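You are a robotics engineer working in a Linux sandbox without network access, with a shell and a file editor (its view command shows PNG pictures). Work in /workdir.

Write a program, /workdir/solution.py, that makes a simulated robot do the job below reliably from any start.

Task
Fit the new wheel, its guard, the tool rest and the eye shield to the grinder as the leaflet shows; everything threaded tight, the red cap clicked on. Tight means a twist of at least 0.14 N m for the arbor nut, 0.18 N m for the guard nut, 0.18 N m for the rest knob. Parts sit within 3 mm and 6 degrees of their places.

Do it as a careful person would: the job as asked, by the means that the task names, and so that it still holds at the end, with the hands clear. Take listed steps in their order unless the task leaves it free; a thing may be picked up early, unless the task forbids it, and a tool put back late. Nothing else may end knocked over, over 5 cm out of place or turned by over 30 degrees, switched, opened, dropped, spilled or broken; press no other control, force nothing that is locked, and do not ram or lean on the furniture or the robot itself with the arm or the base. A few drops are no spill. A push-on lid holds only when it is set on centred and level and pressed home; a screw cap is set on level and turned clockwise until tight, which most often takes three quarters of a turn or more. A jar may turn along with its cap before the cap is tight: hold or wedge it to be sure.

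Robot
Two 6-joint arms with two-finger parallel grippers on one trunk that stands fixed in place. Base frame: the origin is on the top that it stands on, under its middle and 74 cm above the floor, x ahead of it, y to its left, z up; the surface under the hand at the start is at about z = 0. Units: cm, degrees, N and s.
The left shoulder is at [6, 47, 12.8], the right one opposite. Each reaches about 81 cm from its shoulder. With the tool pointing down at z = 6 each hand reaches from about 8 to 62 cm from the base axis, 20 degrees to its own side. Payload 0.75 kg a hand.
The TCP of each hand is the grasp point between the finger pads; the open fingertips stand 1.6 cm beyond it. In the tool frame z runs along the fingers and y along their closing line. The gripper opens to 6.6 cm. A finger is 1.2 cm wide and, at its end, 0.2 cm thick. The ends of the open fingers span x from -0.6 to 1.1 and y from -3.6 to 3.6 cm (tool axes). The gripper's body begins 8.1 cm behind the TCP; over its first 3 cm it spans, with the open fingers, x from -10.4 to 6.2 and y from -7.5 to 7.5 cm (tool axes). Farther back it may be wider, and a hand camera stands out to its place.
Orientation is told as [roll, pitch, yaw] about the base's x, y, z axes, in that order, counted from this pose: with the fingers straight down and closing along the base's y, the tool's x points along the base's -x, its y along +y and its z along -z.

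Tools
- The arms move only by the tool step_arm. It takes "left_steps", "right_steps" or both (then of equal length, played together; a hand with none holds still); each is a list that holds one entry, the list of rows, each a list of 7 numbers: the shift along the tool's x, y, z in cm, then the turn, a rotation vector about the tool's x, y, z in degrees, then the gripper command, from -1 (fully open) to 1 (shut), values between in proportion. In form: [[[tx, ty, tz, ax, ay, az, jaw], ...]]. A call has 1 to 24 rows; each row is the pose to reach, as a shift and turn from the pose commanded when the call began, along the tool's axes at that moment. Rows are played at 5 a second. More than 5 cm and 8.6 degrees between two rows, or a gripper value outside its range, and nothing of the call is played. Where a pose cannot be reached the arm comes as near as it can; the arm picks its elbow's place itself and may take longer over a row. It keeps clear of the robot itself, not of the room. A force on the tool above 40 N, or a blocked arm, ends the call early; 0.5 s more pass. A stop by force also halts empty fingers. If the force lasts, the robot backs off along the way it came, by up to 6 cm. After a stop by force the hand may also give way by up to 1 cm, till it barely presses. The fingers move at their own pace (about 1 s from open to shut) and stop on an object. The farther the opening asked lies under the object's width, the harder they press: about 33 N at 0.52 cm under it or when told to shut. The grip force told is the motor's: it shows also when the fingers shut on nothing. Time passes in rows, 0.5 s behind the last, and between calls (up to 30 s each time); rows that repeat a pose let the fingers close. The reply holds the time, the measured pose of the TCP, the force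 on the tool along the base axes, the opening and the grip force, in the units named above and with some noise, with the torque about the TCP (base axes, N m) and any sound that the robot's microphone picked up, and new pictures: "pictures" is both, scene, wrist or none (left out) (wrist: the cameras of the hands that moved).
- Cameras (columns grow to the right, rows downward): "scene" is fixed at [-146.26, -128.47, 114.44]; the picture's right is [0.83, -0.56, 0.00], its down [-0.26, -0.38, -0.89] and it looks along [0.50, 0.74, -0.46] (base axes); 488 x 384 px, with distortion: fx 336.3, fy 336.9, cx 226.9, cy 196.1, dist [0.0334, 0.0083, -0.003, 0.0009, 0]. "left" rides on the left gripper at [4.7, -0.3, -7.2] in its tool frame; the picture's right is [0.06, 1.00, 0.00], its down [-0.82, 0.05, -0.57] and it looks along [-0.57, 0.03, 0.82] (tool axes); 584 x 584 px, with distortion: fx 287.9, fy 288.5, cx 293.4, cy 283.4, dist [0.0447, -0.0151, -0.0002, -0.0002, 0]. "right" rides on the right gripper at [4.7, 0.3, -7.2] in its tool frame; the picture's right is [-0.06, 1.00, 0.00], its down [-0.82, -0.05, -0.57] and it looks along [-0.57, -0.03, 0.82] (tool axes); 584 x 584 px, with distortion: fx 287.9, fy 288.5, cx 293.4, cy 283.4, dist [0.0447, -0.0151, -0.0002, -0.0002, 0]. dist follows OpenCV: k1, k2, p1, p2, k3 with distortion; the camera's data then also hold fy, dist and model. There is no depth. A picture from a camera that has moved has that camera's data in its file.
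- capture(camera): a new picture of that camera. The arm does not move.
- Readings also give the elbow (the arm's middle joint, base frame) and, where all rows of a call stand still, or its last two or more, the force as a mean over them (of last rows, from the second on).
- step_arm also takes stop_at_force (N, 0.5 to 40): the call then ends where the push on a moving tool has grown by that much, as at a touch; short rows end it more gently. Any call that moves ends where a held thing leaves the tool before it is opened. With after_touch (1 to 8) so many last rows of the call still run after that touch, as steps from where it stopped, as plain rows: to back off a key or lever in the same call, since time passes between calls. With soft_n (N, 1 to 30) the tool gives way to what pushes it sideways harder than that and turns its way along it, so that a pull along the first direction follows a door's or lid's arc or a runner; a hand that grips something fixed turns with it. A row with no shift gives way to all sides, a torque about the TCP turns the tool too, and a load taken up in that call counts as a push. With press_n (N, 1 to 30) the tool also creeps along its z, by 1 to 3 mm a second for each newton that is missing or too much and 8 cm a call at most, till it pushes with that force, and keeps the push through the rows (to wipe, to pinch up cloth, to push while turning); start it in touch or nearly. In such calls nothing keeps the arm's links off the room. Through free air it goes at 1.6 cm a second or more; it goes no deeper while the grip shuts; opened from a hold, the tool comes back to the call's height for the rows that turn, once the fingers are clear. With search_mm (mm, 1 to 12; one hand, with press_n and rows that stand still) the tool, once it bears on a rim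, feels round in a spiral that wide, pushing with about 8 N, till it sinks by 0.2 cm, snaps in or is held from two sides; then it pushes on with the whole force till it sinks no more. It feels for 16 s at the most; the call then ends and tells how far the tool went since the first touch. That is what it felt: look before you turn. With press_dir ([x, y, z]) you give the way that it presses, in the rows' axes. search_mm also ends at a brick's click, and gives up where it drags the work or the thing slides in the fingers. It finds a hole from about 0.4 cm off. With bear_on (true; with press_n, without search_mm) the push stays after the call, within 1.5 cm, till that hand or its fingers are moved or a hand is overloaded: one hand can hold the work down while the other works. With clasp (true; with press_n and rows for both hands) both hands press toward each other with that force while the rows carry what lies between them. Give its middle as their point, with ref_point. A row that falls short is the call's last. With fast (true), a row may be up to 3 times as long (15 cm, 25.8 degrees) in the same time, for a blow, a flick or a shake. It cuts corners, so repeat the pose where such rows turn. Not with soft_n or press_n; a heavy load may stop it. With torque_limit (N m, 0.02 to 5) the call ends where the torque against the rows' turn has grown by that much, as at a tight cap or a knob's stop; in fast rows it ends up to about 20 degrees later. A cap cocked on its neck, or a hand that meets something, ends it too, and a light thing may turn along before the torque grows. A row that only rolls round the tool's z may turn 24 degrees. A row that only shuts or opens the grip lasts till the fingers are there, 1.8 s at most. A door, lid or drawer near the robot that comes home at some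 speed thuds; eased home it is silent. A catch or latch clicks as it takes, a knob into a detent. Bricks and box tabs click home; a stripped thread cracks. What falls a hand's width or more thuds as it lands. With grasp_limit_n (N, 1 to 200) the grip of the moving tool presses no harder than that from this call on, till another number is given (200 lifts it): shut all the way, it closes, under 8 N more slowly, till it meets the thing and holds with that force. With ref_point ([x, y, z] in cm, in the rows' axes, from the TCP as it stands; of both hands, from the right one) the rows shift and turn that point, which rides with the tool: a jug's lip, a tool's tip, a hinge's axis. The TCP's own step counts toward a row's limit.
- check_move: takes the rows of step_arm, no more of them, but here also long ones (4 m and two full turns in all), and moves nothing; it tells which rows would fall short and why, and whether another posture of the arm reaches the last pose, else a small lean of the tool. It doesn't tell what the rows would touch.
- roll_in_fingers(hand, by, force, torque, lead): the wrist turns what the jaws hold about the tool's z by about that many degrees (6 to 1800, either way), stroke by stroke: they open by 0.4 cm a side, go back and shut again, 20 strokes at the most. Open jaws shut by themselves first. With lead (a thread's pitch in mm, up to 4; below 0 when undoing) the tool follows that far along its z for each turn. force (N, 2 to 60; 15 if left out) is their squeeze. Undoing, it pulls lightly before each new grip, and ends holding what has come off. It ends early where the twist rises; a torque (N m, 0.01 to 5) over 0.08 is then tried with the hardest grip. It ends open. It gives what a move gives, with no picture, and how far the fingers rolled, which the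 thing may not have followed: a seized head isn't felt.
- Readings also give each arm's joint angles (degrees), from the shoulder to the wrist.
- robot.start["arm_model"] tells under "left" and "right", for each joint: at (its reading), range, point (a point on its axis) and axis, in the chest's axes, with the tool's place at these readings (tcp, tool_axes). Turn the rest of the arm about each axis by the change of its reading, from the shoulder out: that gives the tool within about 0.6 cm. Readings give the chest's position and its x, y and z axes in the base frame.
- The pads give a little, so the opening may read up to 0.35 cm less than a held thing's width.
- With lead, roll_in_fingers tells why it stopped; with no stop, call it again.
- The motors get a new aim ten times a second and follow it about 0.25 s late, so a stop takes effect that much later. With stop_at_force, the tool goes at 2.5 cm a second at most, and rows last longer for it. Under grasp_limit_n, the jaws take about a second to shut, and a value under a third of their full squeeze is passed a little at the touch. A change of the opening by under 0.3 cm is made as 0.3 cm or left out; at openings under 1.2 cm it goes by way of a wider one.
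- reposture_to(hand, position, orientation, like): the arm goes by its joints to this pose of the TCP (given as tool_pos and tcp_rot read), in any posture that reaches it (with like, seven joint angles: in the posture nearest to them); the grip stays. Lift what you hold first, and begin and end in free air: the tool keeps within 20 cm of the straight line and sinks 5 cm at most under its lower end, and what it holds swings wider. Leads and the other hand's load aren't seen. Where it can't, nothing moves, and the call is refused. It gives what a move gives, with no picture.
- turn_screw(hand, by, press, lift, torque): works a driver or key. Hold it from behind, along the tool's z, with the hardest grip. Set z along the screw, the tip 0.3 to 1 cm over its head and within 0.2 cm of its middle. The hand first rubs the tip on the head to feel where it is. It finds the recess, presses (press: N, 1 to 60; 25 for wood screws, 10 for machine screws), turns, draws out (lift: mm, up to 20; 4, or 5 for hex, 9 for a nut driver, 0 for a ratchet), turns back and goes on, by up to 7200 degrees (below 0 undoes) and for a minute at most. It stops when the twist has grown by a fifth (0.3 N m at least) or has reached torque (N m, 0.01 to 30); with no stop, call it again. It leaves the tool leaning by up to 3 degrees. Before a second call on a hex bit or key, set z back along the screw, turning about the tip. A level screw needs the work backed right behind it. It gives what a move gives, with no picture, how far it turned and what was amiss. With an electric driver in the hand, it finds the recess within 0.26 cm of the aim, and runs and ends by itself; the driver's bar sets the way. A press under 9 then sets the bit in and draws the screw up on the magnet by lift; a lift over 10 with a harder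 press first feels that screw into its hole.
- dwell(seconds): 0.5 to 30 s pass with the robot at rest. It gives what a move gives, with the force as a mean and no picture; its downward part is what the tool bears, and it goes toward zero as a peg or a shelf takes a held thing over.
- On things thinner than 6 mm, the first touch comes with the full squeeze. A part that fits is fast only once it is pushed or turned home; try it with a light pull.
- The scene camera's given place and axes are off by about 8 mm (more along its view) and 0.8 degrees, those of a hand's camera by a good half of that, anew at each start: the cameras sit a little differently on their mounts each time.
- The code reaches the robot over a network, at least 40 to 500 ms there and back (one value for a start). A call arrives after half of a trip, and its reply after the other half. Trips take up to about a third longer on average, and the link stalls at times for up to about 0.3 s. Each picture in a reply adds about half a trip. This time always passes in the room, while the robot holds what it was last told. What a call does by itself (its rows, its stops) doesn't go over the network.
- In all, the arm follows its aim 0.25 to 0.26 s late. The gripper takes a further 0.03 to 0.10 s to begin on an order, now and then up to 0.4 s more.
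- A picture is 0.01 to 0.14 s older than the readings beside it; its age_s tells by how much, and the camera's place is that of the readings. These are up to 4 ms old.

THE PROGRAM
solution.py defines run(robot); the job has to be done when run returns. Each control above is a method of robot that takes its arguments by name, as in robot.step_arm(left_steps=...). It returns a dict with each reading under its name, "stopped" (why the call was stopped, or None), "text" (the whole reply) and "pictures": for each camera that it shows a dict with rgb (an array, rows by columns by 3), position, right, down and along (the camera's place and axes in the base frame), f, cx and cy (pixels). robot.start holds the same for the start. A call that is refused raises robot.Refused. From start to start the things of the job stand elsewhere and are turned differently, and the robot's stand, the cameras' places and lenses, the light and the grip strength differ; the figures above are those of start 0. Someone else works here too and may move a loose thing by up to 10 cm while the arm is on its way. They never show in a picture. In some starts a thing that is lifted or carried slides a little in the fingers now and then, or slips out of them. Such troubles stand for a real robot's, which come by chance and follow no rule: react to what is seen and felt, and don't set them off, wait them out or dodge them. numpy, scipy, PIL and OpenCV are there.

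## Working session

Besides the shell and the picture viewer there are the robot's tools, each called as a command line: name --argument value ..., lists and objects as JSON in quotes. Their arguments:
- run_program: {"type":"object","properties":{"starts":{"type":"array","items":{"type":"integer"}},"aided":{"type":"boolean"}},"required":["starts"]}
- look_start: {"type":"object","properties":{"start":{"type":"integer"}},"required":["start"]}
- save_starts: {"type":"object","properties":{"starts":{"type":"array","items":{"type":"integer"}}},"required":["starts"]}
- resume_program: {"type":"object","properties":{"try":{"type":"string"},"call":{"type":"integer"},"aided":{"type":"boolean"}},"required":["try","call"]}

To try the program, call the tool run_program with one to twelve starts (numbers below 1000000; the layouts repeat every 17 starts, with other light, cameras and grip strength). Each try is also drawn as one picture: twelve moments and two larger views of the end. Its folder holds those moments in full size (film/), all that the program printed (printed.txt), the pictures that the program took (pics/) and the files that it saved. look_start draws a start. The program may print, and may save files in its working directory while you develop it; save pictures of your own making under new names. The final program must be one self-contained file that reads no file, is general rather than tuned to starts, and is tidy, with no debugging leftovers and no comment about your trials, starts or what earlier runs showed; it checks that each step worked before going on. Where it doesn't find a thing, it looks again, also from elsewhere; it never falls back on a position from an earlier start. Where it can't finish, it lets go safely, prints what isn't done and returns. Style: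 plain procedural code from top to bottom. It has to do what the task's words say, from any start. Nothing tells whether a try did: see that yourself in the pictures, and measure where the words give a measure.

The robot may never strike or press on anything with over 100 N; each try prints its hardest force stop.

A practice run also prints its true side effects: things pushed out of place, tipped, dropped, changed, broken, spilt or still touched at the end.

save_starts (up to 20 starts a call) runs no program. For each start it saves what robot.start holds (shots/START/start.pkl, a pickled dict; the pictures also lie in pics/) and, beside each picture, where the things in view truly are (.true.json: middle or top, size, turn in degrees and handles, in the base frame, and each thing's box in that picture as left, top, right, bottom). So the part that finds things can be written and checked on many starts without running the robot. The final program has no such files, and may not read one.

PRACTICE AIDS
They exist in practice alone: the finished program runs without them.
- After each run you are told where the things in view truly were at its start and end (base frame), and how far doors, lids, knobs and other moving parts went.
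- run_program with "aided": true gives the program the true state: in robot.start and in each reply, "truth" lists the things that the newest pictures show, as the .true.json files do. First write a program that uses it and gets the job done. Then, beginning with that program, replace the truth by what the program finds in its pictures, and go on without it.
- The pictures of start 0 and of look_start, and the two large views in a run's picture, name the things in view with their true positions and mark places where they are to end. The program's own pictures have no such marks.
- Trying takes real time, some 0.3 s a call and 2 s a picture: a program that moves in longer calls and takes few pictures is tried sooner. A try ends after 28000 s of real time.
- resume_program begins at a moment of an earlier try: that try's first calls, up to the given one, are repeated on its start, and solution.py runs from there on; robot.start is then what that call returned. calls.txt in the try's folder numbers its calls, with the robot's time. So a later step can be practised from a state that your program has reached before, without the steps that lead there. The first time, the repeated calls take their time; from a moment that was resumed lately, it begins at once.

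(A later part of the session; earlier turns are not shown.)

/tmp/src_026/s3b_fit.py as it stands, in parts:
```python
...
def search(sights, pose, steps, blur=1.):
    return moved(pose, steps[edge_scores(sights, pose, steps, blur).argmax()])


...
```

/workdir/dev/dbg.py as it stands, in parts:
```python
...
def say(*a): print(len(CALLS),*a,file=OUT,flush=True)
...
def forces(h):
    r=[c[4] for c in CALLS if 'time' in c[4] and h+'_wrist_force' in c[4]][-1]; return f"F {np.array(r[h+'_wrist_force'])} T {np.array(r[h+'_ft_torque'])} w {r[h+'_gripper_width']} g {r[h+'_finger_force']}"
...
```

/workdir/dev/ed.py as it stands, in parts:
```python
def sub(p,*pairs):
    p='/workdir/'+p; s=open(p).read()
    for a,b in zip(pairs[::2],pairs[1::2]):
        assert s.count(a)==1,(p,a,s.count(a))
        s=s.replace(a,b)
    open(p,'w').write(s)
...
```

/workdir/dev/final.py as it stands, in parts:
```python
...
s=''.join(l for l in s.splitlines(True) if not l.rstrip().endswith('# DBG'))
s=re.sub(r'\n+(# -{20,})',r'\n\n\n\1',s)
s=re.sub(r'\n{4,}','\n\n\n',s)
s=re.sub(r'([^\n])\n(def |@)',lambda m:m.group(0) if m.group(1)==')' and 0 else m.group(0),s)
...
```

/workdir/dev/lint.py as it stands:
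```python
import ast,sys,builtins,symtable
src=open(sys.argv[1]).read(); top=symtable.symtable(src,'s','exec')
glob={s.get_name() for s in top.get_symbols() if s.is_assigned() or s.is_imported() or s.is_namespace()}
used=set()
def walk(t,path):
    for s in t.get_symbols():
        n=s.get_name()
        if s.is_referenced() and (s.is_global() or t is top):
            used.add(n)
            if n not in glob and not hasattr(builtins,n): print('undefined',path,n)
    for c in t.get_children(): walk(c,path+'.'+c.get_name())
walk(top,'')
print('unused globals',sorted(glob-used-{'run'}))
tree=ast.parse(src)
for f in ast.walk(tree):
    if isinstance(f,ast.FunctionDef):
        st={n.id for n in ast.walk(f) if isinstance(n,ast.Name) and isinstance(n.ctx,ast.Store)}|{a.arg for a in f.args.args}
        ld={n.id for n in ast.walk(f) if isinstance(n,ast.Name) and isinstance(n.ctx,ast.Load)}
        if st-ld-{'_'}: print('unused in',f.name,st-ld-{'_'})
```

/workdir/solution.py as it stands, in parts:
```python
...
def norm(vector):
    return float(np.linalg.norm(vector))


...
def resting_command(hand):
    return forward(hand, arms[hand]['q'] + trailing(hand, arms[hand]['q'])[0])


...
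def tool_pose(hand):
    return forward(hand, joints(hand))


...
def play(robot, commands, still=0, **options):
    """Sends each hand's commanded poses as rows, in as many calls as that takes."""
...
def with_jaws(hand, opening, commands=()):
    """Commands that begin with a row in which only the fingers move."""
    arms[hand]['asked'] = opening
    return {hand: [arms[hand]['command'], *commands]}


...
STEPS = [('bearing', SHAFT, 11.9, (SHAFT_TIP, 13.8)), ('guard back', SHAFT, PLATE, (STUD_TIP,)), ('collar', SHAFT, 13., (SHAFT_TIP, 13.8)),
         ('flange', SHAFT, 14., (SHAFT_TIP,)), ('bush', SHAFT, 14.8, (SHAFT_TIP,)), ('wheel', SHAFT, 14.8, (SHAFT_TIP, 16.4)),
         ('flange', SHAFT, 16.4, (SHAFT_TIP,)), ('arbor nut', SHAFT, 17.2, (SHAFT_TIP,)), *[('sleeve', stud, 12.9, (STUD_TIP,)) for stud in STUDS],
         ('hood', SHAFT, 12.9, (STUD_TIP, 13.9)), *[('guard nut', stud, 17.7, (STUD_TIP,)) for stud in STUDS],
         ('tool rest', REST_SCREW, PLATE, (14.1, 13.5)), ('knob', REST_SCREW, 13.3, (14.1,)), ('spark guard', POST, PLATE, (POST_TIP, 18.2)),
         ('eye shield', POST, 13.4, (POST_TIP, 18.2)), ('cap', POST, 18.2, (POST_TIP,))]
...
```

```bash
cd /workdir && python - <<'E'
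import glob,re
rows=[]
for f in sorted(glob.glob('runs/02[356]_start*/out.txt')):
    L=open(f).read().splitlines()
    kind=None
    for i,l in enumerate(L):
        m=re.search(r'===== (\D+) ',l)
        if m: kind=l
        m=re.search(r'near \[(.*?)\] F \[(.*?)\]',l)
        if m:
            F=[float(x) for x in m.group(2).split()]
            rows.append((F[2],f.split('/')[1],kind[:90],m.group(1),L[i+1][:90]))
rows.sort(reverse=True)
print(len(rows))
import numpy as np
print(np.percentile([r[0] for r in rows],[5,25,50,75,90,95,98]))
for r in rows[:25]: print(r)
E
grep -n "DBG" src/s9_handle.py | head -20
```

```text
873
[ 0.2    1.7    2.7    3.4    4.38   8.6   15.768]
(25.6, '025_start1027', '144 ===== flange 0.83 left -20.0 [-0.54 34.6   0.  ] l0.0 y-120  782 68', '-0.04 -0.07  0.16', '153   near [-0.06 -0.07  0.15] F [-1.  -5.9 23.8] T [0.72 0.47 0.14] w 6.15 g 0.1')
(23.8, '025_start1027', '144 ===== flange 0.83 left -20.0 [-0.54 34.6   0.  ] l0.0 y-120  782 68', '-0.06 -0.07  0.15', '155 picked F [ 0.2 -0.9 -6.6] T [-0.13  0.12 -0.03] w 4.3 g 33.0 [0.01 0.   0.15] rot [-0.')
(21.7, '025_start1027', '144 ===== flange 0.83 left -20.0 [-0.54 34.6   0.  ] l0.0 y-120  782 68', '-0.04 -0.07  0.15', '152   near [-0.04 -0.07  0.16] F [-1.1 -7.  25.6] T [0.72 0.54 0.22] w 6.15 g 0.1')
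(21.6, '026_start1048', '158 ===== flange 2.38 left -30.0 [11.88 35.7  -0.  ] l0.0 y-60  845 79', ' 0.06 -0.17  0.17', '168 picked F [ 0.2  0.6 -5.8] T [-0.2  -0.11  0.  ] w 4.3 g 32.5 [0.02 0.   0.17] rot [-0.')
(21.4, '025_start1014', '177 ===== flange 2.3 left -30.0 [11.89 35.62  0.  ] l0.0 y-60  934 78', ' 0.09 -0.1   0.12', '187 picked F [-0.1  0.6 -5.8] T [-0.15 -0.09 -0.01] w 4.29 g 32.9 [0.01 0.   0.13] rot [-0')
(21.4, '023_start1010', '149 ===== flange 3.2 left -30.0 [-0.45 34.59 -0.  ] l0.0 y-108  854 73', '-0.09 -0.05  0.16', '157   near [-0.09 -0.05  0.14] F [ -2.3 -10.1  20.6] T [0.49 0.54 0.23] w 6.17 g 0.0')
(21.1, '026_start1052', '161 ===== flange 1.69 left -30.0 [15.92 37.59  0.  ] l0.0 y-48  862 78', ' 0.03 -0.14  0.03', '167   ! step_arm stopped in row 1 (left hand): the force on the tool passed its limit at 4')
(20.8, '026_start1048', '158 ===== flange 2.38 left -30.0 [11.88 35.7  -0.  ] l0.0 y-60  845 79', ' 0.06 -0.17  0.17', '166   near [ 0.06 -0.17  0.17] F [ 7.9 -7.3 21.6] T [-0.25  0.69  0.32] w 6.14 g 0.1')
(20.6, '023_start1010', '149 ===== flange 3.2 left -30.0 [-0.45 34.59 -0.  ] l0.0 y-108  854 73', '-0.09 -0.05  0.14', '158   near [-0.09 -0.06  0.14] F [-2.9 -9.7 20. ] T [0.45 0.53 0.21] w 6.17 g 0.1')
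(20.3, '026_start1048', '158 ===== flange 2.38 left -30.0 [11.88 35.7  -0.  ] l0.0 y-60  845 79', ' 0.07 -0.17  0.17', '165   near [ 0.06 -0.17  0.17] F [ 6.8 -8.7 20.8] T [-0.2   0.66  0.21] w 6.14 g 0.1')
(20.0, '023_start1010', '149 ===== flange 3.2 left -30.0 [-0.45 34.59 -0.  ] l0.0 y-108  854 73', '-0.09 -0.06  0.14', '160 picked F [-0.4  0.7 -5.6] T [-0.22  0.09 -0.03] w 4.19 g 29.4 [-0.11  0.    0.12] rot ')
(19.3, '025_start1027', '163 ===== flange 0.33 left 20.0 [-5.97 28.35 -0.  ] l0.0 y120  839 73', ' 0.07 -0.15  0.16', '172 picked F [ 1.2  0.4 -6. ] T [-0.17  0.07  0.03] w 4.26 g 32.5 [-0.03  0.    0.18] rot ')
(17.7, '025_start1018', '171 ===== flange 1.69 left -30.0 [16.06 37.76  0.  ] l0.0 y-48  886 82', ' 0.01 -0.05  0.07', '178 picked F [ 0.6  0.  -5.6] T [-0.09 -0.14 -0.01] w 4.22 g 20.0 [-0.02  0.    0.06] rot ')
(17.6, '025_start1027', '163 ===== flange 0.33 left 20.0 [-5.97 28.35 -0.  ] l0.0 y120  839 73', ' 0.07 -0.15  0.17', '170   near [ 0.07 -0.15  0.16] F [ 4.6 -3.3 19.3] T [-0.1   0.36  0.08] w 6.11 g 0.1')
(17.2, '023_start1003', '715 ===== eye shield 8.86 left 75.0 [23.27 46.23  1.25] l89.6 y148 True 3228 144', '-0.08  0.14  0.11', '722 picked F [ 1.   0.6 -5.5] T [ 0.13 -0.11  0.1 ] w 1.7 g 25.5 [0.04 0.   0.04] rot [0.1')
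(16.4, '025_start1014', '177 ===== flange 2.3 left -30.0 [11.89 35.62  0.  ] l0.0 y-60  934 78', ' 0.09 -0.1   0.13', '185   near [ 0.09 -0.1   0.12] F [ 6.6 -5.9 21.4] T [-0.15  0.72  0.2 ] w 6.14 g 0.0')
(16.2, '023_start1000', '74 ===== collar 0.37 right 10.0 [14.13 -2.37 -0.  ] l0.0 y96  622 68', '-0.01 -0.1   1.2 ', "106 search collar [35.04 -6.82 13.  ] 3 [(0.09, '[31.4  -0.4   1.51] l104.2 y24')] true ")
(15.9, '025_start1027', '163 ===== flange 0.33 left 20.0 [-5.97 28.35 -0.  ] l0.0 y120  839 73', ' 0.08 -0.15  0.17', '169   near [ 0.07 -0.15  0.17] F [ 4.4 -4.6 17.6] T [-0.15  0.35  0.1 ] w 6.13 g 0.1')
(15.6, '023_start1000', '74 ===== collar 0.37 right 10.0 [14.13 -2.37 -0.  ] l0.0 y96  622 68', '-0.02 -0.1   1.2 ', '98   near [-0.01 -0.1   1.2 ] F [-2.3 -3.5 16.2] T [-0.07  0.17  0.04] w 2.7 g 0.1')
(15.1, '023_start1000', '74 ===== collar 0.37 right 10.0 [14.13 -2.37 -0.  ] l0.0 y96  622 68', '-0.03 -0.09  1.2 ', '97   near [-0.02 -0.1   1.2 ] F [-2.  -4.5 15.6] T [-0.12  0.26 -0.02] w 2.7 g 0.0')
(15.0, '026_start1040', '164 ===== flange 1.03 left 30.0 [ 3.77 15.48  0.  ] l0.0 y0  847 75', '-0.11 -0.05  0.14', '173   near [-0.11 -0.06  0.14] F [-6.1 -1.8 14.2] T [0.26 0.03 0.24] w 6.08 g 0.0')
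(14.3, '026_start1042', '147 ===== flange 0.33 left 20.0 [25.11 20.23  0.  ] l0.0 y0  730 72', '-0.02  0.03  0.03', '155 picked F [ 0.7  0.2 -6.2] T [-0.15 -0.06 -0.08] w 4.32 g 21.3 [0.01 0.   0.02] rot [-0')
(14.2, '026_start1040', '164 ===== flange 1.03 left 30.0 [ 3.77 15.48  0.  ] l0.0 y0  847 75', '-0.11 -0.06  0.14', '175 picked F [ 0.1 -0.2 -4.8] T [-0.12  0.04 -0.09] w 4.28 g 32.6 [0.02 0.   0.16] rot [-0')
(14.2, '025_start1018', '154 ===== flange 1.69 left -30.0 [16.39 37.93  0.  ] l0.0 y-48  836 78', ' 0.02 -0.07  0.06', '162   ! step_arm stopped in row 6 (left hand): the held thing left the tool; the commanded')
(14.2, '025_start1014', '177 ===== flange 2.3 left -30.0 [11.89 35.62  0.  ] l0.0 y-60  934 78', ' 0.09 -0.1   0.13', '184   near [ 0.09 -0.1   0.13] F [ 2.7 -0.8 16.4] T [-0.27  0.42  0.17] w 6.14 g 0.0')
10:    say('  close', round(agreement, 2), round(share, 2), pp(pose), truth(part['kind'], pose[0]))  # DBG
11:    shots('pick', [view], None, (SHAPES[part['kind']], pose))  # DBG
23:        say('  near', miss, forces(hand))  # DBG
101:    say('  put', tool_pose(hand)[0] - tool[0], forces(hand))  # DBG
202:    say('   fits', [round(entry[1], 2) for entry in found])  # DBG
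227:    say('measured', round(agreement, 2), change, pp(pose), truth(kind, pose[0]))  # DBG
228:    shots('aim', views, hand)  # DBG
237:    shots('seen', views, None, (SHAPES[kind], pose))  # DBG
269:        say('aim', pp(held_pose(hand), seat), forces(hand))  # DBG
289:    say('  sink', round(height, 2), pp(held_pose(hand), seat), forces(hand))  # DBG
321:    say('  floor', floor - seat[0][2])  # DBG
330:        say('  raised', pp(held_pose(hand), seat))  # DBG
```

```bash
cd /workdir && sed -n 14,36p src/s9_handle.py; cat dev/ed.py; cat dev/dbg.py | head -80; ls dev; grep -n -B1 -A1 "DBG" src/*.py | grep -v DBG | grep -n "return \(reply\|pose, agreement\|best\|views\)" | head -20
```

```text
def grip(robot, hand, part, grasp, pose):
    """Brings the open fingers the last way round the part and shuts them. Returns whether they hold it."""
    arm, tool = arms[hand], compose(pose, grasp['pose'])
    glide(robot, hand, [backed(tool, .7)], .4)
    for _ in range(3):
        if glide(robot, hand, [tool], .2, True)['stopped']:
            return False
        miss = tool_pose(hand)[0] - tool[0]
        say('  near', miss, forces(hand))  # DBG
        if norm(miss[:2]) < .25 and miss[2] < .12:
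            break
    play(robot, with_jaws(hand, 0.))
    hold = compose(invert(tool_pose(hand)), pose)
    if abs(arm['opening'] + .15 - grasp['width']) < .55:
        arm.update(part=part, grasp=grasp, hold=shifted(hold, (0., (invert(grasp['pose'])[0] - hold[0])[1], 0.)))
    return arm['part'] is not None


def take_hold(robot, move):
    """Looks at the part twice on the way to it and grips it. Returns whether it is held."""
    hand, part, grasp, arm = move['hand'], move['part'], move['grasp'], arms[move['hand']]
    arm.update(asked=OPEN, trim=np.zeros(6), unsure=True)
def sub(p,*pairs):
    p='/workdir/'+p; s=open(p).read()
    for a,b in zip(pairs[::2],pairs[1::2]):
        assert s.count(a)==1,(p,a,s.count(a))
        s=s.replace(a,b)
    open(p,'w').write(s)
def between(p,a,b,new):
    p='/workdir/'+p; s=open(p).read(); i=s.index(a); j=s.index(b,i) if b else len(s); open(p,'w').write(s[:i]+new+s[j:])


import pickle,time,os
np.set_printoptions(precision=2,suppress=True,linewidth=200)
OUT=open('out.txt','w'); CALLS=[]; T0=time.time()
def say(*a): print(len(CALLS),*a,file=OUT,flush=True)
class Spy:
    def __init__(s,r): s.r=r; s.start=r.start; s.Refused=r.Refused; s.last=r.start
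    def __getattr__(s,n):
        f=getattr(s.r,n)
        def g(**k):
            r=f(**k); CALLS.append((n,{a:b for a,b in k.items() if not a.endswith('_steps')},[h for h in HANDS if h+'_steps' in k],{h:arms[h]['command'] for h in HANDS},{a:b for a,b in r.items() if a not in('pictures','text')}))
            if 'time' in r and n!='capture': s.last=r
            odd={a:r[a] for a in r if not a.startswith(('left_','right_','chest')) and 'joints allow' not in a and a not in('text','truth','pictures','time','stops so far') and r[a] is not None}
            if odd and n!='capture': say('  !',n,odd.get('stopped') or odd)
            return r
        return g
def dump(name='state'):
    strip=lambda T:[(('GRINDER' if m is GRINDER else 'LEAFLET' if m is LEAFLET else 'OTHER_JOB' if m is OTHER_JOB else 'LEAFLET_FOOT'),p) for m,p in T[3:7]]
    pickle.dump(dict(cal=calibration,scene={**scene,'fixed':strip(scene['fixed'])},arms=arms,tone=table_tone,n=len(CALLS)),open(name+'.pkl','wb'))
def restore(f):
    d=pickle.load(open(f,'rb')); calibration.update(d['cal']); table_tone.update(d['tone']); [arms[h].update(d['arms'][h]) for h in HANDS]; scene.update(d['scene']); scene['fixed']=ROBOT+[(globals()[n],p) for n,p in d['scene']['fixed']]
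def savecalls(): pickle.dump(CALLS,open('calls.pkl','wb'))
def shot(name,view,T,others=(),k=1.5):
    im=cv2.resize(view['rgb'][...,::-1],None,fx=k,fy=k,interpolation=cv2.INTER_CUBIC); im=(255*(im/255.)**.75).astype(np.uint8)
    for t,col in T:
        for p in (project(view,visible_edges(view,t,[x for u,_ in T if u is not t for x in u]+list(others))[0])+.5)*k-.5: cv2.circle(im,(int(p[0]*16),int(p[1]*16)),8,col,-1,cv2.LINE_AA,4)
    cv2.imwrite(name+'.jpg',im[::-1,::-1],[1,88])
def keepviews(name,views,**k): pickle.dump(dict(views=views,**k),open(name+'.pkl','wb'))
NAME={'guard back':'guard back','shaft collar':'collar','wheel flange':'flange','wheel bush':'bush','new grinding wheel':'wheel','guard sleeve':'sleeve','guard hood':'hood','tool rest':'tool rest','spark guard':'spark guard','eye shield':'eye shield','arbor nut':'arbor nut','guard nut':'guard nut','peg board':'peg board','post cap':'cap','rest knob':'knob','motor bearing':'bearing','wheel block':'block'}
def pp(pose,rel=None):
    if rel is not None: return f"{pose[0]-rel[0]} rot {vec_of(pose[1]@rel[1].T).round(1)}"
    return f"{pose[0]} l{lean_of(pose):.1f} y{yaw_of(pose):.0f}"
def truth(kind,near=None):
    T=[t for t in (CALLS[-1][4].get('truth') or []) if NAME.get(t['name'])==kind]
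    if near is not None: T=sorted(T,key=lambda t:norm(np.array(t['centre'])-near))[:1]
    return 'true '+' '.join(f"{t['centre'][:2]} z{t['foot_top_z'][0]} y{t['yaw']:.0f} t{t['tilt']}" for t in T)
def forces(h):
    r=[c[4] for c in CALLS if 'time' in c[4] and h+'_wrist_force' in c[4]][-1]; return f"F {np.array(r[h+'_wrist_force'])} T {np.array(r[h+'_ft_torque'])} w {r[h+'_gripper_width']} g {r[h+'_finger_force']}"
def shots(name,views,hand,thing=None):
    thing=thing or (SHAPES[arms[hand]['part']['kind']],held_pose(hand))
    keepviews(f'{name}{len(CALLS):03d}',views,pose=thing[1],arms=arms,cal=calibration,fitted=scene['fitted'],grinder=scene['grinder'],kind=[k for k in SHAPES if SHAPES[k] is thing[0]][0])

def started(robot):
    W=list(WANTED); [W.remove(p['kind']) for p in scene['loose'] if p['kind'] in W]; say('missing',W,round(time.time()-T0))
    dump()
def finished(i): say('STEP',i,STEPS[i][0],round(time.time()-T0)); dump(f'after{i}'); savecalls()
def searched(kind,spot,views,found,expected):
    say('search',kind,spot,len(views),[(round(float(s),2),pp(p)) for s,p in found[:3]],truth(kind,found[0][1][0] if found else spot))
    keepviews(f'search{len(CALLS):03d}',views,kind=kind,spot=spot,found=found[:3],expected=expected,truth=[t for c in CALLS[-6:] for t in c[4].get('truth') or [] if NAME.get(t['name'])==kind]); dump(f'scene{len(CALLS):03d}')
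align.pkl
audit.py
base0.py
build.sh
cal0.pkl
cal1.pkl
cal10.pkl
cal11.pkl
cal12.pkl
cal13.pkl
cal14.pkl
cal15.pkl
cal16.pkl
cal2.pkl
cal3.pkl
cal4.pkl
cal5.pkl
cal6.pkl
cal7.pkl
cal8.pkl
cal9.pkl
camu.py
data.py
dbg.py
detect_all.py
drop.py
drop2.py
e1.py
e2.py
e3.py
e4.py
e5.py
e6.py
ed.py
ev.py
f.py
final.py
fit_close.py
fit_finger.py
fit_grinder.py
fit_parts.py
gp.pkl
lag.py
lint.py
load.py
lp.pkl
m.py
mkstate.py
mont.py
nuts.py
o.sh
sfm.py
truth.pkl
v.py
x2.py
x_base.py
x_survey.py
z.py
zr.py
23:src/s9_handle.py-12-    return pose, agreement * min(1., .5 + share / .3)
38:src/s9_handle.py-238-    return pose, agreement
44:src/s9_handle.py-290-    return reply
```

```bash
cd /workdir && sed -n 230,240p src/s9_handle.py; sed -n 286,292p src/s9_handle.py; grep -n "def run" -A24 src/t1_job.py
```

```text
def inspect(robot, hand, kind, pose, reply=None):
    """Looks for a part near a pose at the grinder. Returns its pose and how well its edges agree."""
    views, turns = work_views(robot, hand, reply, kind, pose), LOOKS[kind][1] > 0
    guesses = [size * np.diag([.03, .03, .15, .7, .7, 1. * turns]) for size in (1., 3., 7.)]
    pose, agreement = fit_at_grinder(views, kind, pose, [np.diag([.025, .025, .2, .2, .2, 0.])] if kind in THREADS else guesses)
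    shots('seen', views, None, (SHAPES[kind], pose))  # DBG
    return pose, agreement


            system = np.vstack([jacobian(hand, q) * weight[:, None], np.diag([8., 60., 20., 1., 1., 1.])])
            path.append(q + np.linalg.lstsq(system, np.r_[stir * weight, np.zeros(6)], rcond=None)[0])
    reply = play(robot, {hand: commands_for(hand, path or [joints(hand)], True)}, **options)
    say('  sink', round(height, 2), pp(held_pose(hand), seat), forces(hand))  # DBG
    return reply


262:def run(robot):
263-    robot = Spy(robot)  # DBG
264-    note(robot.start)
265-    for hand in HANDS:
266-        settle_command(robot, hand)
267-    done = 0
268-    if look_over(robot):
269-        clear_hands(robot)
270-        started(robot)  # DBG
271-        while done < len(STEPS) and do_step(robot, STEPS[done]):
272-            finished(done)  # DBG
273-            done += 1
274-        clear_hands(robot)
275-    undone = [kind + ' may be out of place' for kind, home in scene['knocked'].items() if not put_back(robot, kind, home)]
276-    undone += [part['kind'] + ' may be loose' for part in scene['fitted'] if not part['fast']] + [step[0] for step in STEPS[done:]]
277-    clear_hands(robot)
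278-    savecalls(); dump('end'); say('END', done, undone, round(time.time() - T0))  # DBG
279-    print('Not done: ' + ', '.join(undone) + '.' if undone else 'All parts are fitted.')
```

```bash
cd /workdir && python - <<'E'
exec(open('dev/ed.py').read())
sub('src/s9_handle.py',
"""        if norm(miss[:2]) < .25 and miss[2] < .12:
            break
    play(robot, with_jaws(hand, 0.))
""",
"""        bears = arm['force'][2] > 9.
        if norm(miss[:2]) < .25 and miss[2] < (.25 if bears else .12):
            break
    if bears:
        play(robot, {hand: [resting_command(hand)]})
        arm['slack'] = np.zeros(6)
        say('  eased', tool_pose(hand)[0] - tool[0], forces(hand))  # DBG
    play(robot, with_jaws(hand, 0.))
    say('  shut', tool_pose(hand)[0] - tool[0], forces(hand))  # DBG
""",
'''    """Brings the open fingers the last way round the part and shuts them. Returns whether they hold it."""''',
'''    """Brings the open fingers the last way round the part, eases them off what they bear on and shuts them. Returns whether they hold it."""''')
s=open('dev/final.py').read()
s=s.replace("s=re.sub(r'\\n+(# -{20,})'","s=re.sub(r'    reply = (play\\(.*\\))\\n    return reply\\n',r'    return \\1\\n',s)\ns=re.sub(r'    pose, agreement = (fit_at_grinder\\(.*\\))\\n    return pose, agreement\\n',r'    return \\1\\n',s)\ns=re.sub(r'\\n+(# -{20,})'")
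open('dev/final.py','w').write(s)
E
cat dev/final.py; cat > /tmp/short.py <<'E'
del STEPS[7:]
E
sh dev/build.sh dev/dbg.py /tmp/short.py; tail -3 solution.py
```

```text
import glob,re
s=''.join(open(f).read() for f in sorted(glob.glob('/workdir/src/[st]*.py')))
s=''.join(l for l in s.splitlines(True) if not l.rstrip().endswith('# DBG'))
s=re.sub(r'    reply = (play\(.*\))\n    return reply\n',r'    return \1\n',s)
s=re.sub(r'    pose, agreement = (fit_at_grinder\(.*\))\n    return pose, agreement\n',r'    return \1\n',s)
s=re.sub(r'\n+(# -{20,})',r'\n\n\n\1',s)
s=re.sub(r'\n{4,}','\n\n\n',s)
s=re.sub(r'([^\n])\n(def |@)',lambda m:m.group(0) if m.group(1)==')' and 0 else m.group(0),s)
open('/workdir/solution.py','w').write(s.rstrip()+'\n')
    say('search',kind,spot,len(views),[(round(float(s),2),pp(p)) for s,p in found[:3]],truth(kind,found[0][1][0] if found else spot))
    keepviews(f'search{len(CALLS):03d}',views,kind=kind,spot=spot,found=found[:3],expected=expected,truth=[t for c in CALLS[-6:] for t in c[4].get('truth') or [] if NAME.get(t['name'])==kind]); dump(f'scene{len(CALLS):03d}')
del STEPS[7:]
```

run_program --starts '[1052,1018,1027,1048]'

```text
start 1052: the program ran to its end; ended at 481 s after 164 calls; force stops 0; side effects: none; picture: runs/027_start1052/film.png
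truly, at the start (base frame, cm): motor bearing middle [35.7, 25.2, 0.6], turned 110.0 degrees; guard back middle [52.6, 18.9, 0.7], turned -158.0 degrees; shaft collar middle [22.1, -13.6, 0.5], turned 162.0 degrees; wheel bush middle [34.5, 12.1, 0.8], turned 178.0 degrees; new grinding wheel middle [28.1, 27.3, 3.8], turned -92.0 degrees; guard sleeve middle [20.8, -7.3, 2.3], turned 105.0 degrees; guard sleeve middle [36.6, -49.1, 2.3], turned -153.0 degrees; guard sleeve middle [44.8, -35.2, 2.3], turned -93.0 degrees; guard hood middle [44.1, -20.4, 3.1], turned -90.0 degrees; tool rest middle [46.8, -46.9, 2.6], turned 66.0 degrees; spark guard middle [16.1, -8.4, 2.1], turned 104.0 degrees; eye shield middle [3.5, 19.5, 2.4], turned -94.0 degrees; guard nut middle [28.5, -37.3, 0.8], turned 20.0 degrees; rest knob middle [26.8, -5.5, 1.3], turned -19.0 degrees; post cap middle [51.3, 41.8, 0.7], turned 123.0 degrees; peg board middle [36.8, -39.5, 1.4], turned -90.0 degrees
truly, at the end (base frame, cm): guard back middle [42.2, -2.0, 13.2], turned -90.0 degrees; wheel flange middle [40.3, -2.0, 16.7], turned -128.0 degrees; new grinding wheel middle [40.3, -2.0, 15.5], turned -21.0 degrees; guard sleeve middle [20.8, -7.3, 2.3], turned 105.0 degrees; guard sleeve middle [36.6, -49.1, 2.3], turned -153.0 degrees; guard sleeve middle [44.8, -35.2, 2.3], turned -93.0 degrees; guard hood middle [44.1, -20.4, 3.1], turned -90.0 degrees; tool rest middle [46.8, -46.9, 2.6], turned 66.0 degrees; spark guard middle [16.1, -8.4, 2.1], turned 104.0 degrees; eye shield middle [3.5, 19.5, 2.4], turned -94.0 degrees; arbor nut middle [25.8, 9.0, 0.6], turned 112.0 degrees; guard nut middle [15.0, -27.9, 0.8], turned -15.0 degrees; guard nut middle [28.5, -37.3, 0.8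], turned 20.0 degrees; guard nut middle [14.2, 1.3, 0.8], turned -121.0 degrees; rest knob middle [26.8, -5.5, 1.3], turned -19.0 degrees; peg board middle [36.8, -39.5, 1.4], turned -90.0 degrees
All parts are fitted.

start 1018: the program ran to its end; ended at 460 s after 167 calls; force stops 0; side effects: none; picture: runs/027_start1018/film.png
truly, at the start (base frame, cm): motor bearing middle [35.7, 25.2, 0.6], turned 110.0 degrees; guard back middle [52.6, 18.9, 0.7], turned -158.0 degrees; wheel bush middle [34.5, 12.0, 0.8], turned 178.0 degrees; new grinding wheel middle [28.1, 27.3, 3.8], turned -92.0 degrees; guard sleeve middle [36.6, -49.1, 2.3], turned -153.0 degrees; guard sleeve middle [44.8, -35.2, 2.3], turned -93.0 degrees; guard hood middle [44.0, -20.4, 3.1], turned -90.0 degrees; tool rest middle [46.8, -47.0, 2.6], turned 66.0 degrees; spark guard middle [16.1, -8.4, 2.1], turned 104.0 degrees; guard nut middle [28.5, -37.3, 0.8], turned 20.0 degrees; rest knob middle [26.8, -5.5, 1.3], turned -19.0 degrees; post cap middle [51.4, 41.8, 0.7], turned 123.0 degrees; peg board middle [36.8, -39.5, 1.4], turned -90.0 degrees; wheel end leaflet middle [64.2, -36.7, 13.3], turned -89.0 degrees; wheel block middle [28.1, 27.3, 1.5], turned -92.0 degrees; swivel head middle [40.0, 69.4, 3.3], turned -90.0 degrees
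truly, at the end (base frame, cm): guard back middle [42.2, -2.0, 13.2], turned -90.0 degrees; wheel flange middle [40.3, -2.0, 16.7], turned -128.0 degrees; new grinding wheel middle [40.2, -2.1, 15.5], turned -21.0 degrees; guard sleeve middle [20.8, -7.3, 2.3], turned 105.0 degrees; guard sleeve middle [36.6, -49.1, 2.3], turned -153.0 degrees; guard sleeve middle [44.8, -35.2, 2.3], turned -93.0 degrees; guard hood middle [44.0, -20.4, 3.1], turned -90.0 degrees; tool rest middle [46.8, -47.0, 2.6], turned 66.0 degrees; spark guard middle [16.1, -8.4, 2.1], turned 104.0 degrees; arbor nut middle [25.8, 9.0, 0.6], turned 112.0 degrees; guard nut middle [15.0, -27.9, 0.8], turned -15.0 degrees; guard nut middle [28.5, -37.3, 0.8], turned 20.0 degrees; rest knob middle [26.8, -5.5, 1.3], turned -19.0 degrees; post cap middle [51.4, 41.8, 0.7], turned 123.0 degrees; peg board middle [36.8, -39.5, 1.4], turned -90.0 degrees; wheel block middle [28.1, 27.3, 1.5], turned -92.0 degrees
All parts are fitted.

start 1027: the program ran to its end; ended at 676 s after 218 calls; force stops 0; side effects: none; picture: runs/027_start1027/film.png
truly, at the start (base frame, cm): motor bearing middle [15.5, 10.3, 0.6], turned -127.0 degrees; guard back middle [46.3, 28.7, 0.7], turned 178.0 degrees; shaft collar middle [23.9, 27.0, 0.5], turned -35.0 degrees; wheel flange middle [0.5, 34.7, 0.4], turned -123.0 degrees; wheel flange middle [15.5, 35.3, 0.4], turned 106.0 degrees; wheel bush middle [51.2, 2.0, 0.8], turned 75.0 degrees; new grinding wheel middle [38.0, 42.6, 3.8], turned -72.0 degrees; guard sleeve middle [23.1, -3.1, 2.3], turned 24.0 degrees; guard sleeve middle [25.3, -45.7, 2.3], turned 22.0 degrees; guard sleeve middle [21.0, -26.8, 2.3], turned -168.0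 degrees; guard hood middle [37.9, -13.8, 3.1], turned -76.0 degrees; tool rest middle [8.4, -17.4, 2.6], turned -115.0 degrees; spark guard middle [20.1, -39.7, 2.1], turned 64.0 degrees; eye shield middle [23.4, 41.6, 2.4], turned -170.0 degrees; arbor nut middle [22.6, 1.5, 0.6], turned 29.0 degrees; guard nut middle [17.6, -12.9, 0.8], turned -17.0 degrees
truly, at the end (base frame, cm): guard back middle [37.1, 3.0, 13.2], turned -90.0 degrees; wheel flange middle [35.3, 3.0, 16.7], turned -111.0 degrees; new grinding wheel middle [35.3, 3.0, 15.5], turned -55.0 degrees; guard sleeve middle [25.3, -45.7, 2.3], turned 22.0 degrees; guard sleeve middle [21.0, -26.8, 2.3], turned -168.0 degrees; guard hood middle [37.9, -13.8, 3.1], turned -76.0 degrees; tool rest middle [8.4, -17.4, 2.6], turned -115.0 degrees; spark guard middle [20.1, -39.7, 2.1], turned 64.0 degrees; eye shield middle [23.4, 41.6, 2.4], turned -170.0 degrees; arbor nut middle [22.6, 1.5, 0.6], turned 29.0 degrees; guard nut middle [17.6, -12.9, 0.8], turned -17.0 degrees; guard nut middle [39.2, -33.7, 0.8], turned -118.0 degrees; guard nut middle [23.1, -21.8, 0.8], turned -21.0 degrees; wheel block middle [38.0, 42.5, 1.5], turned -72.0 degrees; peg board middle [31.8, -34.5, 1.4], turned -90.0 degrees; swivel head middle [35.0, 74.5, 3.3], turned -90.0 degrees
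All parts are fitted.

start 1048: the program ran to its end; ended at 578 s after 200 calls; force stops 0; side effects: none; picture: runs/027_start1048/film.png
truly, at the start (base frame, cm): guard back middle [39.3, 15.7, 0.7], turned -83.0 degrees; wheel flange middle [23.1, 26.1, 0.4], turned -36.0 degrees; new grinding wheel middle [33.2, 31.6, 3.8], turned -124.0 degrees; guard sleeve middle [33.3, -55.7, 2.3], turned 42.0 degrees; guard sleeve middle [40.8, -49.6, 2.3], turned -80.0 degrees; guard sleeve middle [43.0, -43.7, 2.3], turned -37.0 degrees; guard hood middle [40.7, -28.5, 3.1], turned -90.0 degrees; tool rest middle [20.9, -37.4, 2.6], turned -81.0 degrees; spark guard middle [23.4, -52.4, 2.1], turned 165.0 degrees; eye shield middle [-0.3, 12.7, 2.4], turned -121.0 degrees; arbor nut middle [20.7, -5.7, 0.6], turned -8.0 degrees; guard nut middle [32.7, 3.0, 0.8], turned 92.0 degrees; rest knob middle [20.3, -15.9, 1.3], turned -75.0 degrees; post cap middle [20.2, 34.2, 0.7], turned 85.0 degrees; wheel block middle [33.2, 31.6, 1.5], turned -124.0 degrees; swivel head middle [35.0, 64.5, 3.3], turned -90.0 degrees
truly, at the end (base frame, cm): guard back middle [37.2, -6.9, 13.2], turned -90.0 degrees; wheel flange middle [35.3, -7.0, 16.7], turned -4.0 degrees; new grinding wheel middle [35.3, -7.1, 15.5], turned -160.0 degrees; guard sleeve middle [33.3, -55.7, 2.3], turned 42.0 degrees; guard sleeve middle [40.8, -49.6, 2.3], turned -80.0 degrees; guard sleeve middle [43.0, -43.7, 2.3], turned -37.0 degrees; guard hood middle [40.7, -28.5, 3.1], turned -90.0 degrees; tool rest middle [20.9, -37.4, 2.6], turned -81.0 degrees; spark guard middle [23.4, -52.4, 2.1], turned 165.0 degrees; eye shield middle [-0.3, 12.7, 2.4], turned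 -121.0 degrees; arbor nut middle [20.7, -5.7, 0.6], turned -8.0 degrees; guard nut middle [24.6, 6.9, 0.8], turned 157.0 degrees; guard nut middle [14.1, -9.1, 0.8], turned -76.0 degrees; guard nut middle [32.7, 3.0, 0.8], turned 92.0 degrees; rest knob middle [20.3, -15.9, 1.3], turned -75.0 degrees; peg board middle [37.0, -44.7, 1.4], turned -79.0 degrees
All parts are fitted.
```

```bash
cd /workdir && for s in 1052 1018 1027 1048; do echo "## $s"; grep -h -B2 -A2 "eased" runs/027_start$s/out.txt | cut -c1-170; grep -h "LOST" runs/027_start$s/out.txt; done
```

```text
## 1052
## 1018
81   close 0.64 0.86 [8.22 9.18 0.  ] l0.0 y156 true 
83   near [ 0.06 -0.    0.12] F [2.  0.5 9.3] T [-0.14 -0.12  0.04] w 6.14 g 0.1
84   eased [ 0.05 -0.    0.12] F [2.1 8.9 3.3] T [-0.16  0.02  0.06] w 6.14 g 0.0
85   shut [ 0.06 -0.02  0.12] F [-0.2  2.   0.2] T [-0.13  0.07  0.01] w 4.25 g 19.8
86 picked F [ 0.6 -0.4 -5.2] T [ 0.15  0.01 -0.08] w 4.25 g 19.5 [-0.02  0.    0.13] rot [-0.   0.1  0.2]
--
140   close 0.63 0.51 [16.36 37.89  0.  ] l0.0 y-48 true 
142   near [ 0.02 -0.06  0.09] F [ 1.4 -3.  10. ] T [-0.02  0.28  0.06] w 6.18 g 0.2
143   eased [ 0.01 -0.08  0.09] F [0.8 1.3 2.8] T [-0.23 -0.02  0.04] w 6.14 g 0.1
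144   shut [ 0.03 -0.08  0.1 ] F [0.5 1.  0.1] T [ 0.09  0.07 -0.03] w 4.22 g 19.8
145 picked F [-0.4 -0.2 -4.9] T [-0.08 -0.17 -0.04] w 4.22 g 19.9 [0.03 0.   0.12] rot [-0.   0.2  0. ]
## 1027
97   close 0.62 0.45 [-0.48 34.54  0.  ] l0.0 y-120 true 
99   near [-0.02 -0.06  0.18] F [ 1.6 -2.9 19. ] T [0.55 0.35 0.18] w 6.13 g 0.1
100   eased [ 0.01 -0.07  0.16] F [1.  1.7 1.7] T [-0.08  0.24  0.06] w 6.15 g 0.1
101   shut [-0.01 -0.1   0.18] F [ 1.7  2.2 -0.4] T [-0.1   0.1   0.02] w 4.3 g 32.6
102 picked F [-1.7  0.2 -6.8] T [-0.22  0.06 -0.03] w 4.3 g 33.1 [0.03 0.   0.2 ] rot [ 0.1  0.1 -0.1]
158 LOST left [34.54  3.41 15.78] l0.2 y61
175 LOST left [14.33 35.44  4.39] l0.4 y-60
## 1048
99   close 0.59 0.53 [23.44 26.15  0.  ] l0.0 y24 true 
101   near [-0.01 -0.05  0.09] F [-6.4 -1.5 12.4] T [-0.14 -0.01 -0.06] w 6.14 g 0.2
102   eased [-0.01 -0.04  0.09] F [-0.7  1.6  4. ] T [-0.39 -0.03 -0.2 ] w 6.16 g 0.1
103   shut [-0.03 -0.07  0.09] F [-0.7  0.5  0.4] T [-0.11 -0.04 -0.06] w 4.3 g 32.7
104 picked F [ 1.1  0.1 -6.5] T [-0.15 -0.02 -0.1 ] w 4.3 g 32.9 [-0.    0.    0.11] rot [ 0.1 -0.2  0.1]
--
180   close 0.47 0.45 [12.   35.52  0.  ] l0.0 y-60 true 
182   near [ 0.07 -0.13  0.16] F [ 3.1 -3.3 18.7] T [-0.02  0.55  0.15] w 6.16 g 0.0
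183   eased [ 0.07 -0.13  0.15] F [1.8 0.7 4.6] T [-0.1   0.14  0.06] w 6.14 g 0.0
184   shut [ 0.01 -0.15  0.15] F [-0.3  1.3  1.7] T [-0.08  0.09  0.  ] w 4.3 g 33.1
185 picked F [ 0.6 -0.7 -6.5] T [-0.17 -0.13 -0.03] w 4.3 g 32.4 [0.05 0.   0.2 ] rot [-0.1  0.3 -0.5]
```

```bash
cd /workdir && awk '$1>=140 && $1<=200' runs/027_start1027/out.txt | cut -c1-190 | grep -v fits
```

```text
141 seen 0.71 [0.02 0.04 0.02] rot [ 0.3  0.1 -0. ] true 
141 STEP 4 bush 622
141 ===== wheel 2.5 left 10.0 [36.83 42.96  3.  ] l0.0 y48  624 71
145   close 0.43 0.74 [36.86 43.01  3.  ] l0.0 y48 true 
146   close 0.42 0.69 [36.99 43.    3.  ] l0.0 y48 true 
148   near [ 0.1  -0.01  0.02] F [1.  0.3 3.1] T [-0.01  0.21 -0.02] w 6.59 g 0.1
149   shut [ 0.07  0.   -0.06] F [ 2.4  0.8 12.1] T [-0.11  0.11 -0.02] w 5.02 g 32.9
150 picked F [  0.7   0.2 -10. ] T [ 0.1  -0.1  -0.01] w 5.02 g 32.6 [-0.04  0.   -0.06] rot [-0.1 -0.  -0.2]
154 measured 0.68 [-0.06 -0.08 -0.22 -0.74  0.23  0.01] [34.51  3.6  18.68] l0.7 y61 true 
154 aim [-0.26  0.06  3.88] rot [-0.   0.7 -0.2] F [  7.8 -12.7   0. ] T [ 0.21  0.21 -0.03] w 5.02 g 32.7
154   floor 0.9000000000000004
155   sink 17.4 [-0.22  0.08  2.63] rot [ 0.3  0.1 -0.3] F [ 4.6 -6.6 -2.4] T [ 0.19  0.15 -0.02] w 5.02 g 32.4
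156 measured 0.61 [ 0.    0.01  0.08 -0.32 -0.42  0.  ] [34.68  3.62 17.45] l0.3 y61 true 
157   sink 16.85 [-0.12 -0.01  2.52] rot [-0.3 -0.1 -0.1] F [ 3.5 -5.6 -0.7] T [ 0.2   0.22 -0.01] w 5.02 g 33.0
158   ! step_arm stopped in row 23 (left hand): the held thing left the tool; the commanded pose is now the measured one
158 LOST left [34.54  3.41 15.78] l0.2 y61
158   sink 15.8 [-0.23 -0.13  0.98] rot [-0.2  0.1 -0.2] F [ 2.2 -3.3  0.8] T [ 0.01 -0.04  0.01] w 0.0 g 20.8
158 down False
160 seen 0.61 [-0.   -0.01 -0.03] rot [-0.7 -0.4  0. ] true 
160 STEP 5 wheel 695
165 search block [36.83 42.96  0.  ] 3 [(0.69, '[36.91 42.95 -0.  ] l0.0 y-0'), (0.32, '[36.21 43.66  0.  ] l0.0 y0'), (0.27, '[35.85 43.98  3.5 ] l125.1 y-129')] true 
168 search block [36.91 42.95  1.11] 3 [(0.74, '[36.92 42.97 -0.  ] l0.0 y0'), (0.21, '[37.   44.34  3.04] l169.0 y-3'), (0.19, '[35.6  43.65  3.22] l122.3 y-94')] true 
168 ===== flange 0.83 left -20.0 [14.5  35.42 -0.  ] l0.0 y-60  732 81
170   close 0.77 0.46 [14.44 35.4  -0.  ] l0.0 y-60 true 
171   close 0.7 0.45 [14.44 35.39 -0.  ] l0.0 y-60 true 
173   near [-0.02 -0.    0.03] F [ 1.1 -3.4  7. ] T [0.12 0.2  0.01] w 6.19 g 0.0
174   shut [-0.06  0.07  0.02] F [-0.2 -3.  14.7] T [0.13 0.07 0.  ] w 4.2 g 32.9
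175   ! step_arm stopped in row 8 (left hand): the held thing left the tool; the commanded pose is now the measured one
175 LOST left [14.33 35.44  4.39] l0.4 y-60
179 search flange [14.33 35.44  4.39] 3 [(0.74, '[14.25 35.53 -0.  ] l0.0 y-0'), (0.47, '[22.15 41.26  2.13] l98.0 y-75'), (0.42, '[22.67 41.    2.36] l95.7 y-131')] true 
183 search flange [14.25 35.53  0.34] 3 [(0.75, '[14.21 35.43  0.  ] l0.0 y-0'), (0.2, '[15.09 37.09  2.3 ] l87.6 y159'), (0.18, '[15.2  35.34  1.94] l95.8 y-141')] true 
183 ===== flange 0.83 left -20.0 [14.21 35.43  0.  ] l0.0 y-60  787 85
185   close 0.78 0.44 [14.19 35.41  0.  ] l0.0 y-60 true 
186   close 0.68 0.45 [14.2  35.42  0.  ] l0.0 y-60 true 
188   near [ 0.05 -0.05  0.04] F [ 0.6 -1.8  4.1] T [0.14 0.15 0.03] w 6.19 g 0.0
189   shut [ 0.   -0.02  0.02] F [-0.1 -2.3 10.6] T [-0.05  0.15  0.04] w 4.2 g 33.1
190 picked F [-1.2  0.5 -6.1] T [-0.17 -0.15 -0.03] w 4.2 g 33.2 [0.01 0.   0.03] rot [-0.3 -0.2  0. ]
195 measured 0.6 [-0.02 -0.03 -0.25  0.64  0.36 -0.  ] [34.71  3.7  18.68] l1.3 y85 true 
195 aim [-0.06  0.16  2.28] rot [1.1 0.7 0.3] F [ 6.1 -8.8  2.8] T [ 0.17  0.08 -0.02] w 4.2 g 32.8
195   floor 0.0
196   sink 17.4 [0.01 0.07 1.57] rot [-0.5 -0.4 -0.1] F [ 5.1 -7.2  2.2] T [-0.16 -0.05  0.01] w 4.2 g 32.8
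197 measured 0.65 [-0.    0.02  0.    0.7   0.17  0.01] [34.79  3.61 17.97] l0.3 y85 true 
197 down False
199 measured 0.61 [ 0.   -0.01 -0.01  0.01  0.01  0.  ] [34.68  3.58 19.42] l0.1 y85 true 
199 aim [-0.08  0.04  3.02] rot [-0.  -0.1 -0.3] F [-2.   1.  -4.5] T [-0.09 -0.19  0.02] w 4.2 g 32.9
199   floor 0.0
200   sink 18.45 [0.06 0.06 2.37] rot [-0.1 -0.1 -0. ] F [ 2.3 -4.9  2.8] T [0.21 0.09 0.01] w 4.2 g 32.0
```

```bash
cd /workdir && cp -r src /tmp/src_028 && python dev/final.py && python dev/lint.py solution.py; python -m py_compile solution.py; grep -n -i "dbg\|say(\|pickle\|open(\|truth\|print(" solution.py; grep -n "^def inspect" -A6 solution.py; grep -n "^def sink" -A14 solution.py | tail -4; cp solution.py /tmp/final_028.py
```

```text
unused globals ['z']
845:def footprint(kind, rest):
872:    (tones, repeats, _), (height, outlines) = LOOKS[kind], footprint(kind, rest)
2482:    print('Not done: ' + ', '.join(undone) + '.' if undone else 'All parts are fitted.')
2119:def inspect(robot, hand, kind, pose, reply=None):
2120-    """Looks for a part near a pose at the grinder. Returns its pose and how well its edges agree."""
2121-    views, turns = work_views(robot, hand, reply, kind, pose), LOOKS[kind][1] > 0
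2122-    guesses = [size * np.diag([.03, .03, .15, .7, .7, 1. * turns]) for size in (1., 3., 7.)]
2123-    return fit_at_grinder(views, kind, pose, [np.diag([.025, .025, .2, .2, .2, 0.])] if kind in THREADS else guesses)
2124-
2125-
2172-    return play(robot, {hand: commands_for(hand, path or [joints(hand)], True)}, **options)
2173-
2174-
2175-def lowest_release(hand, seat):
```

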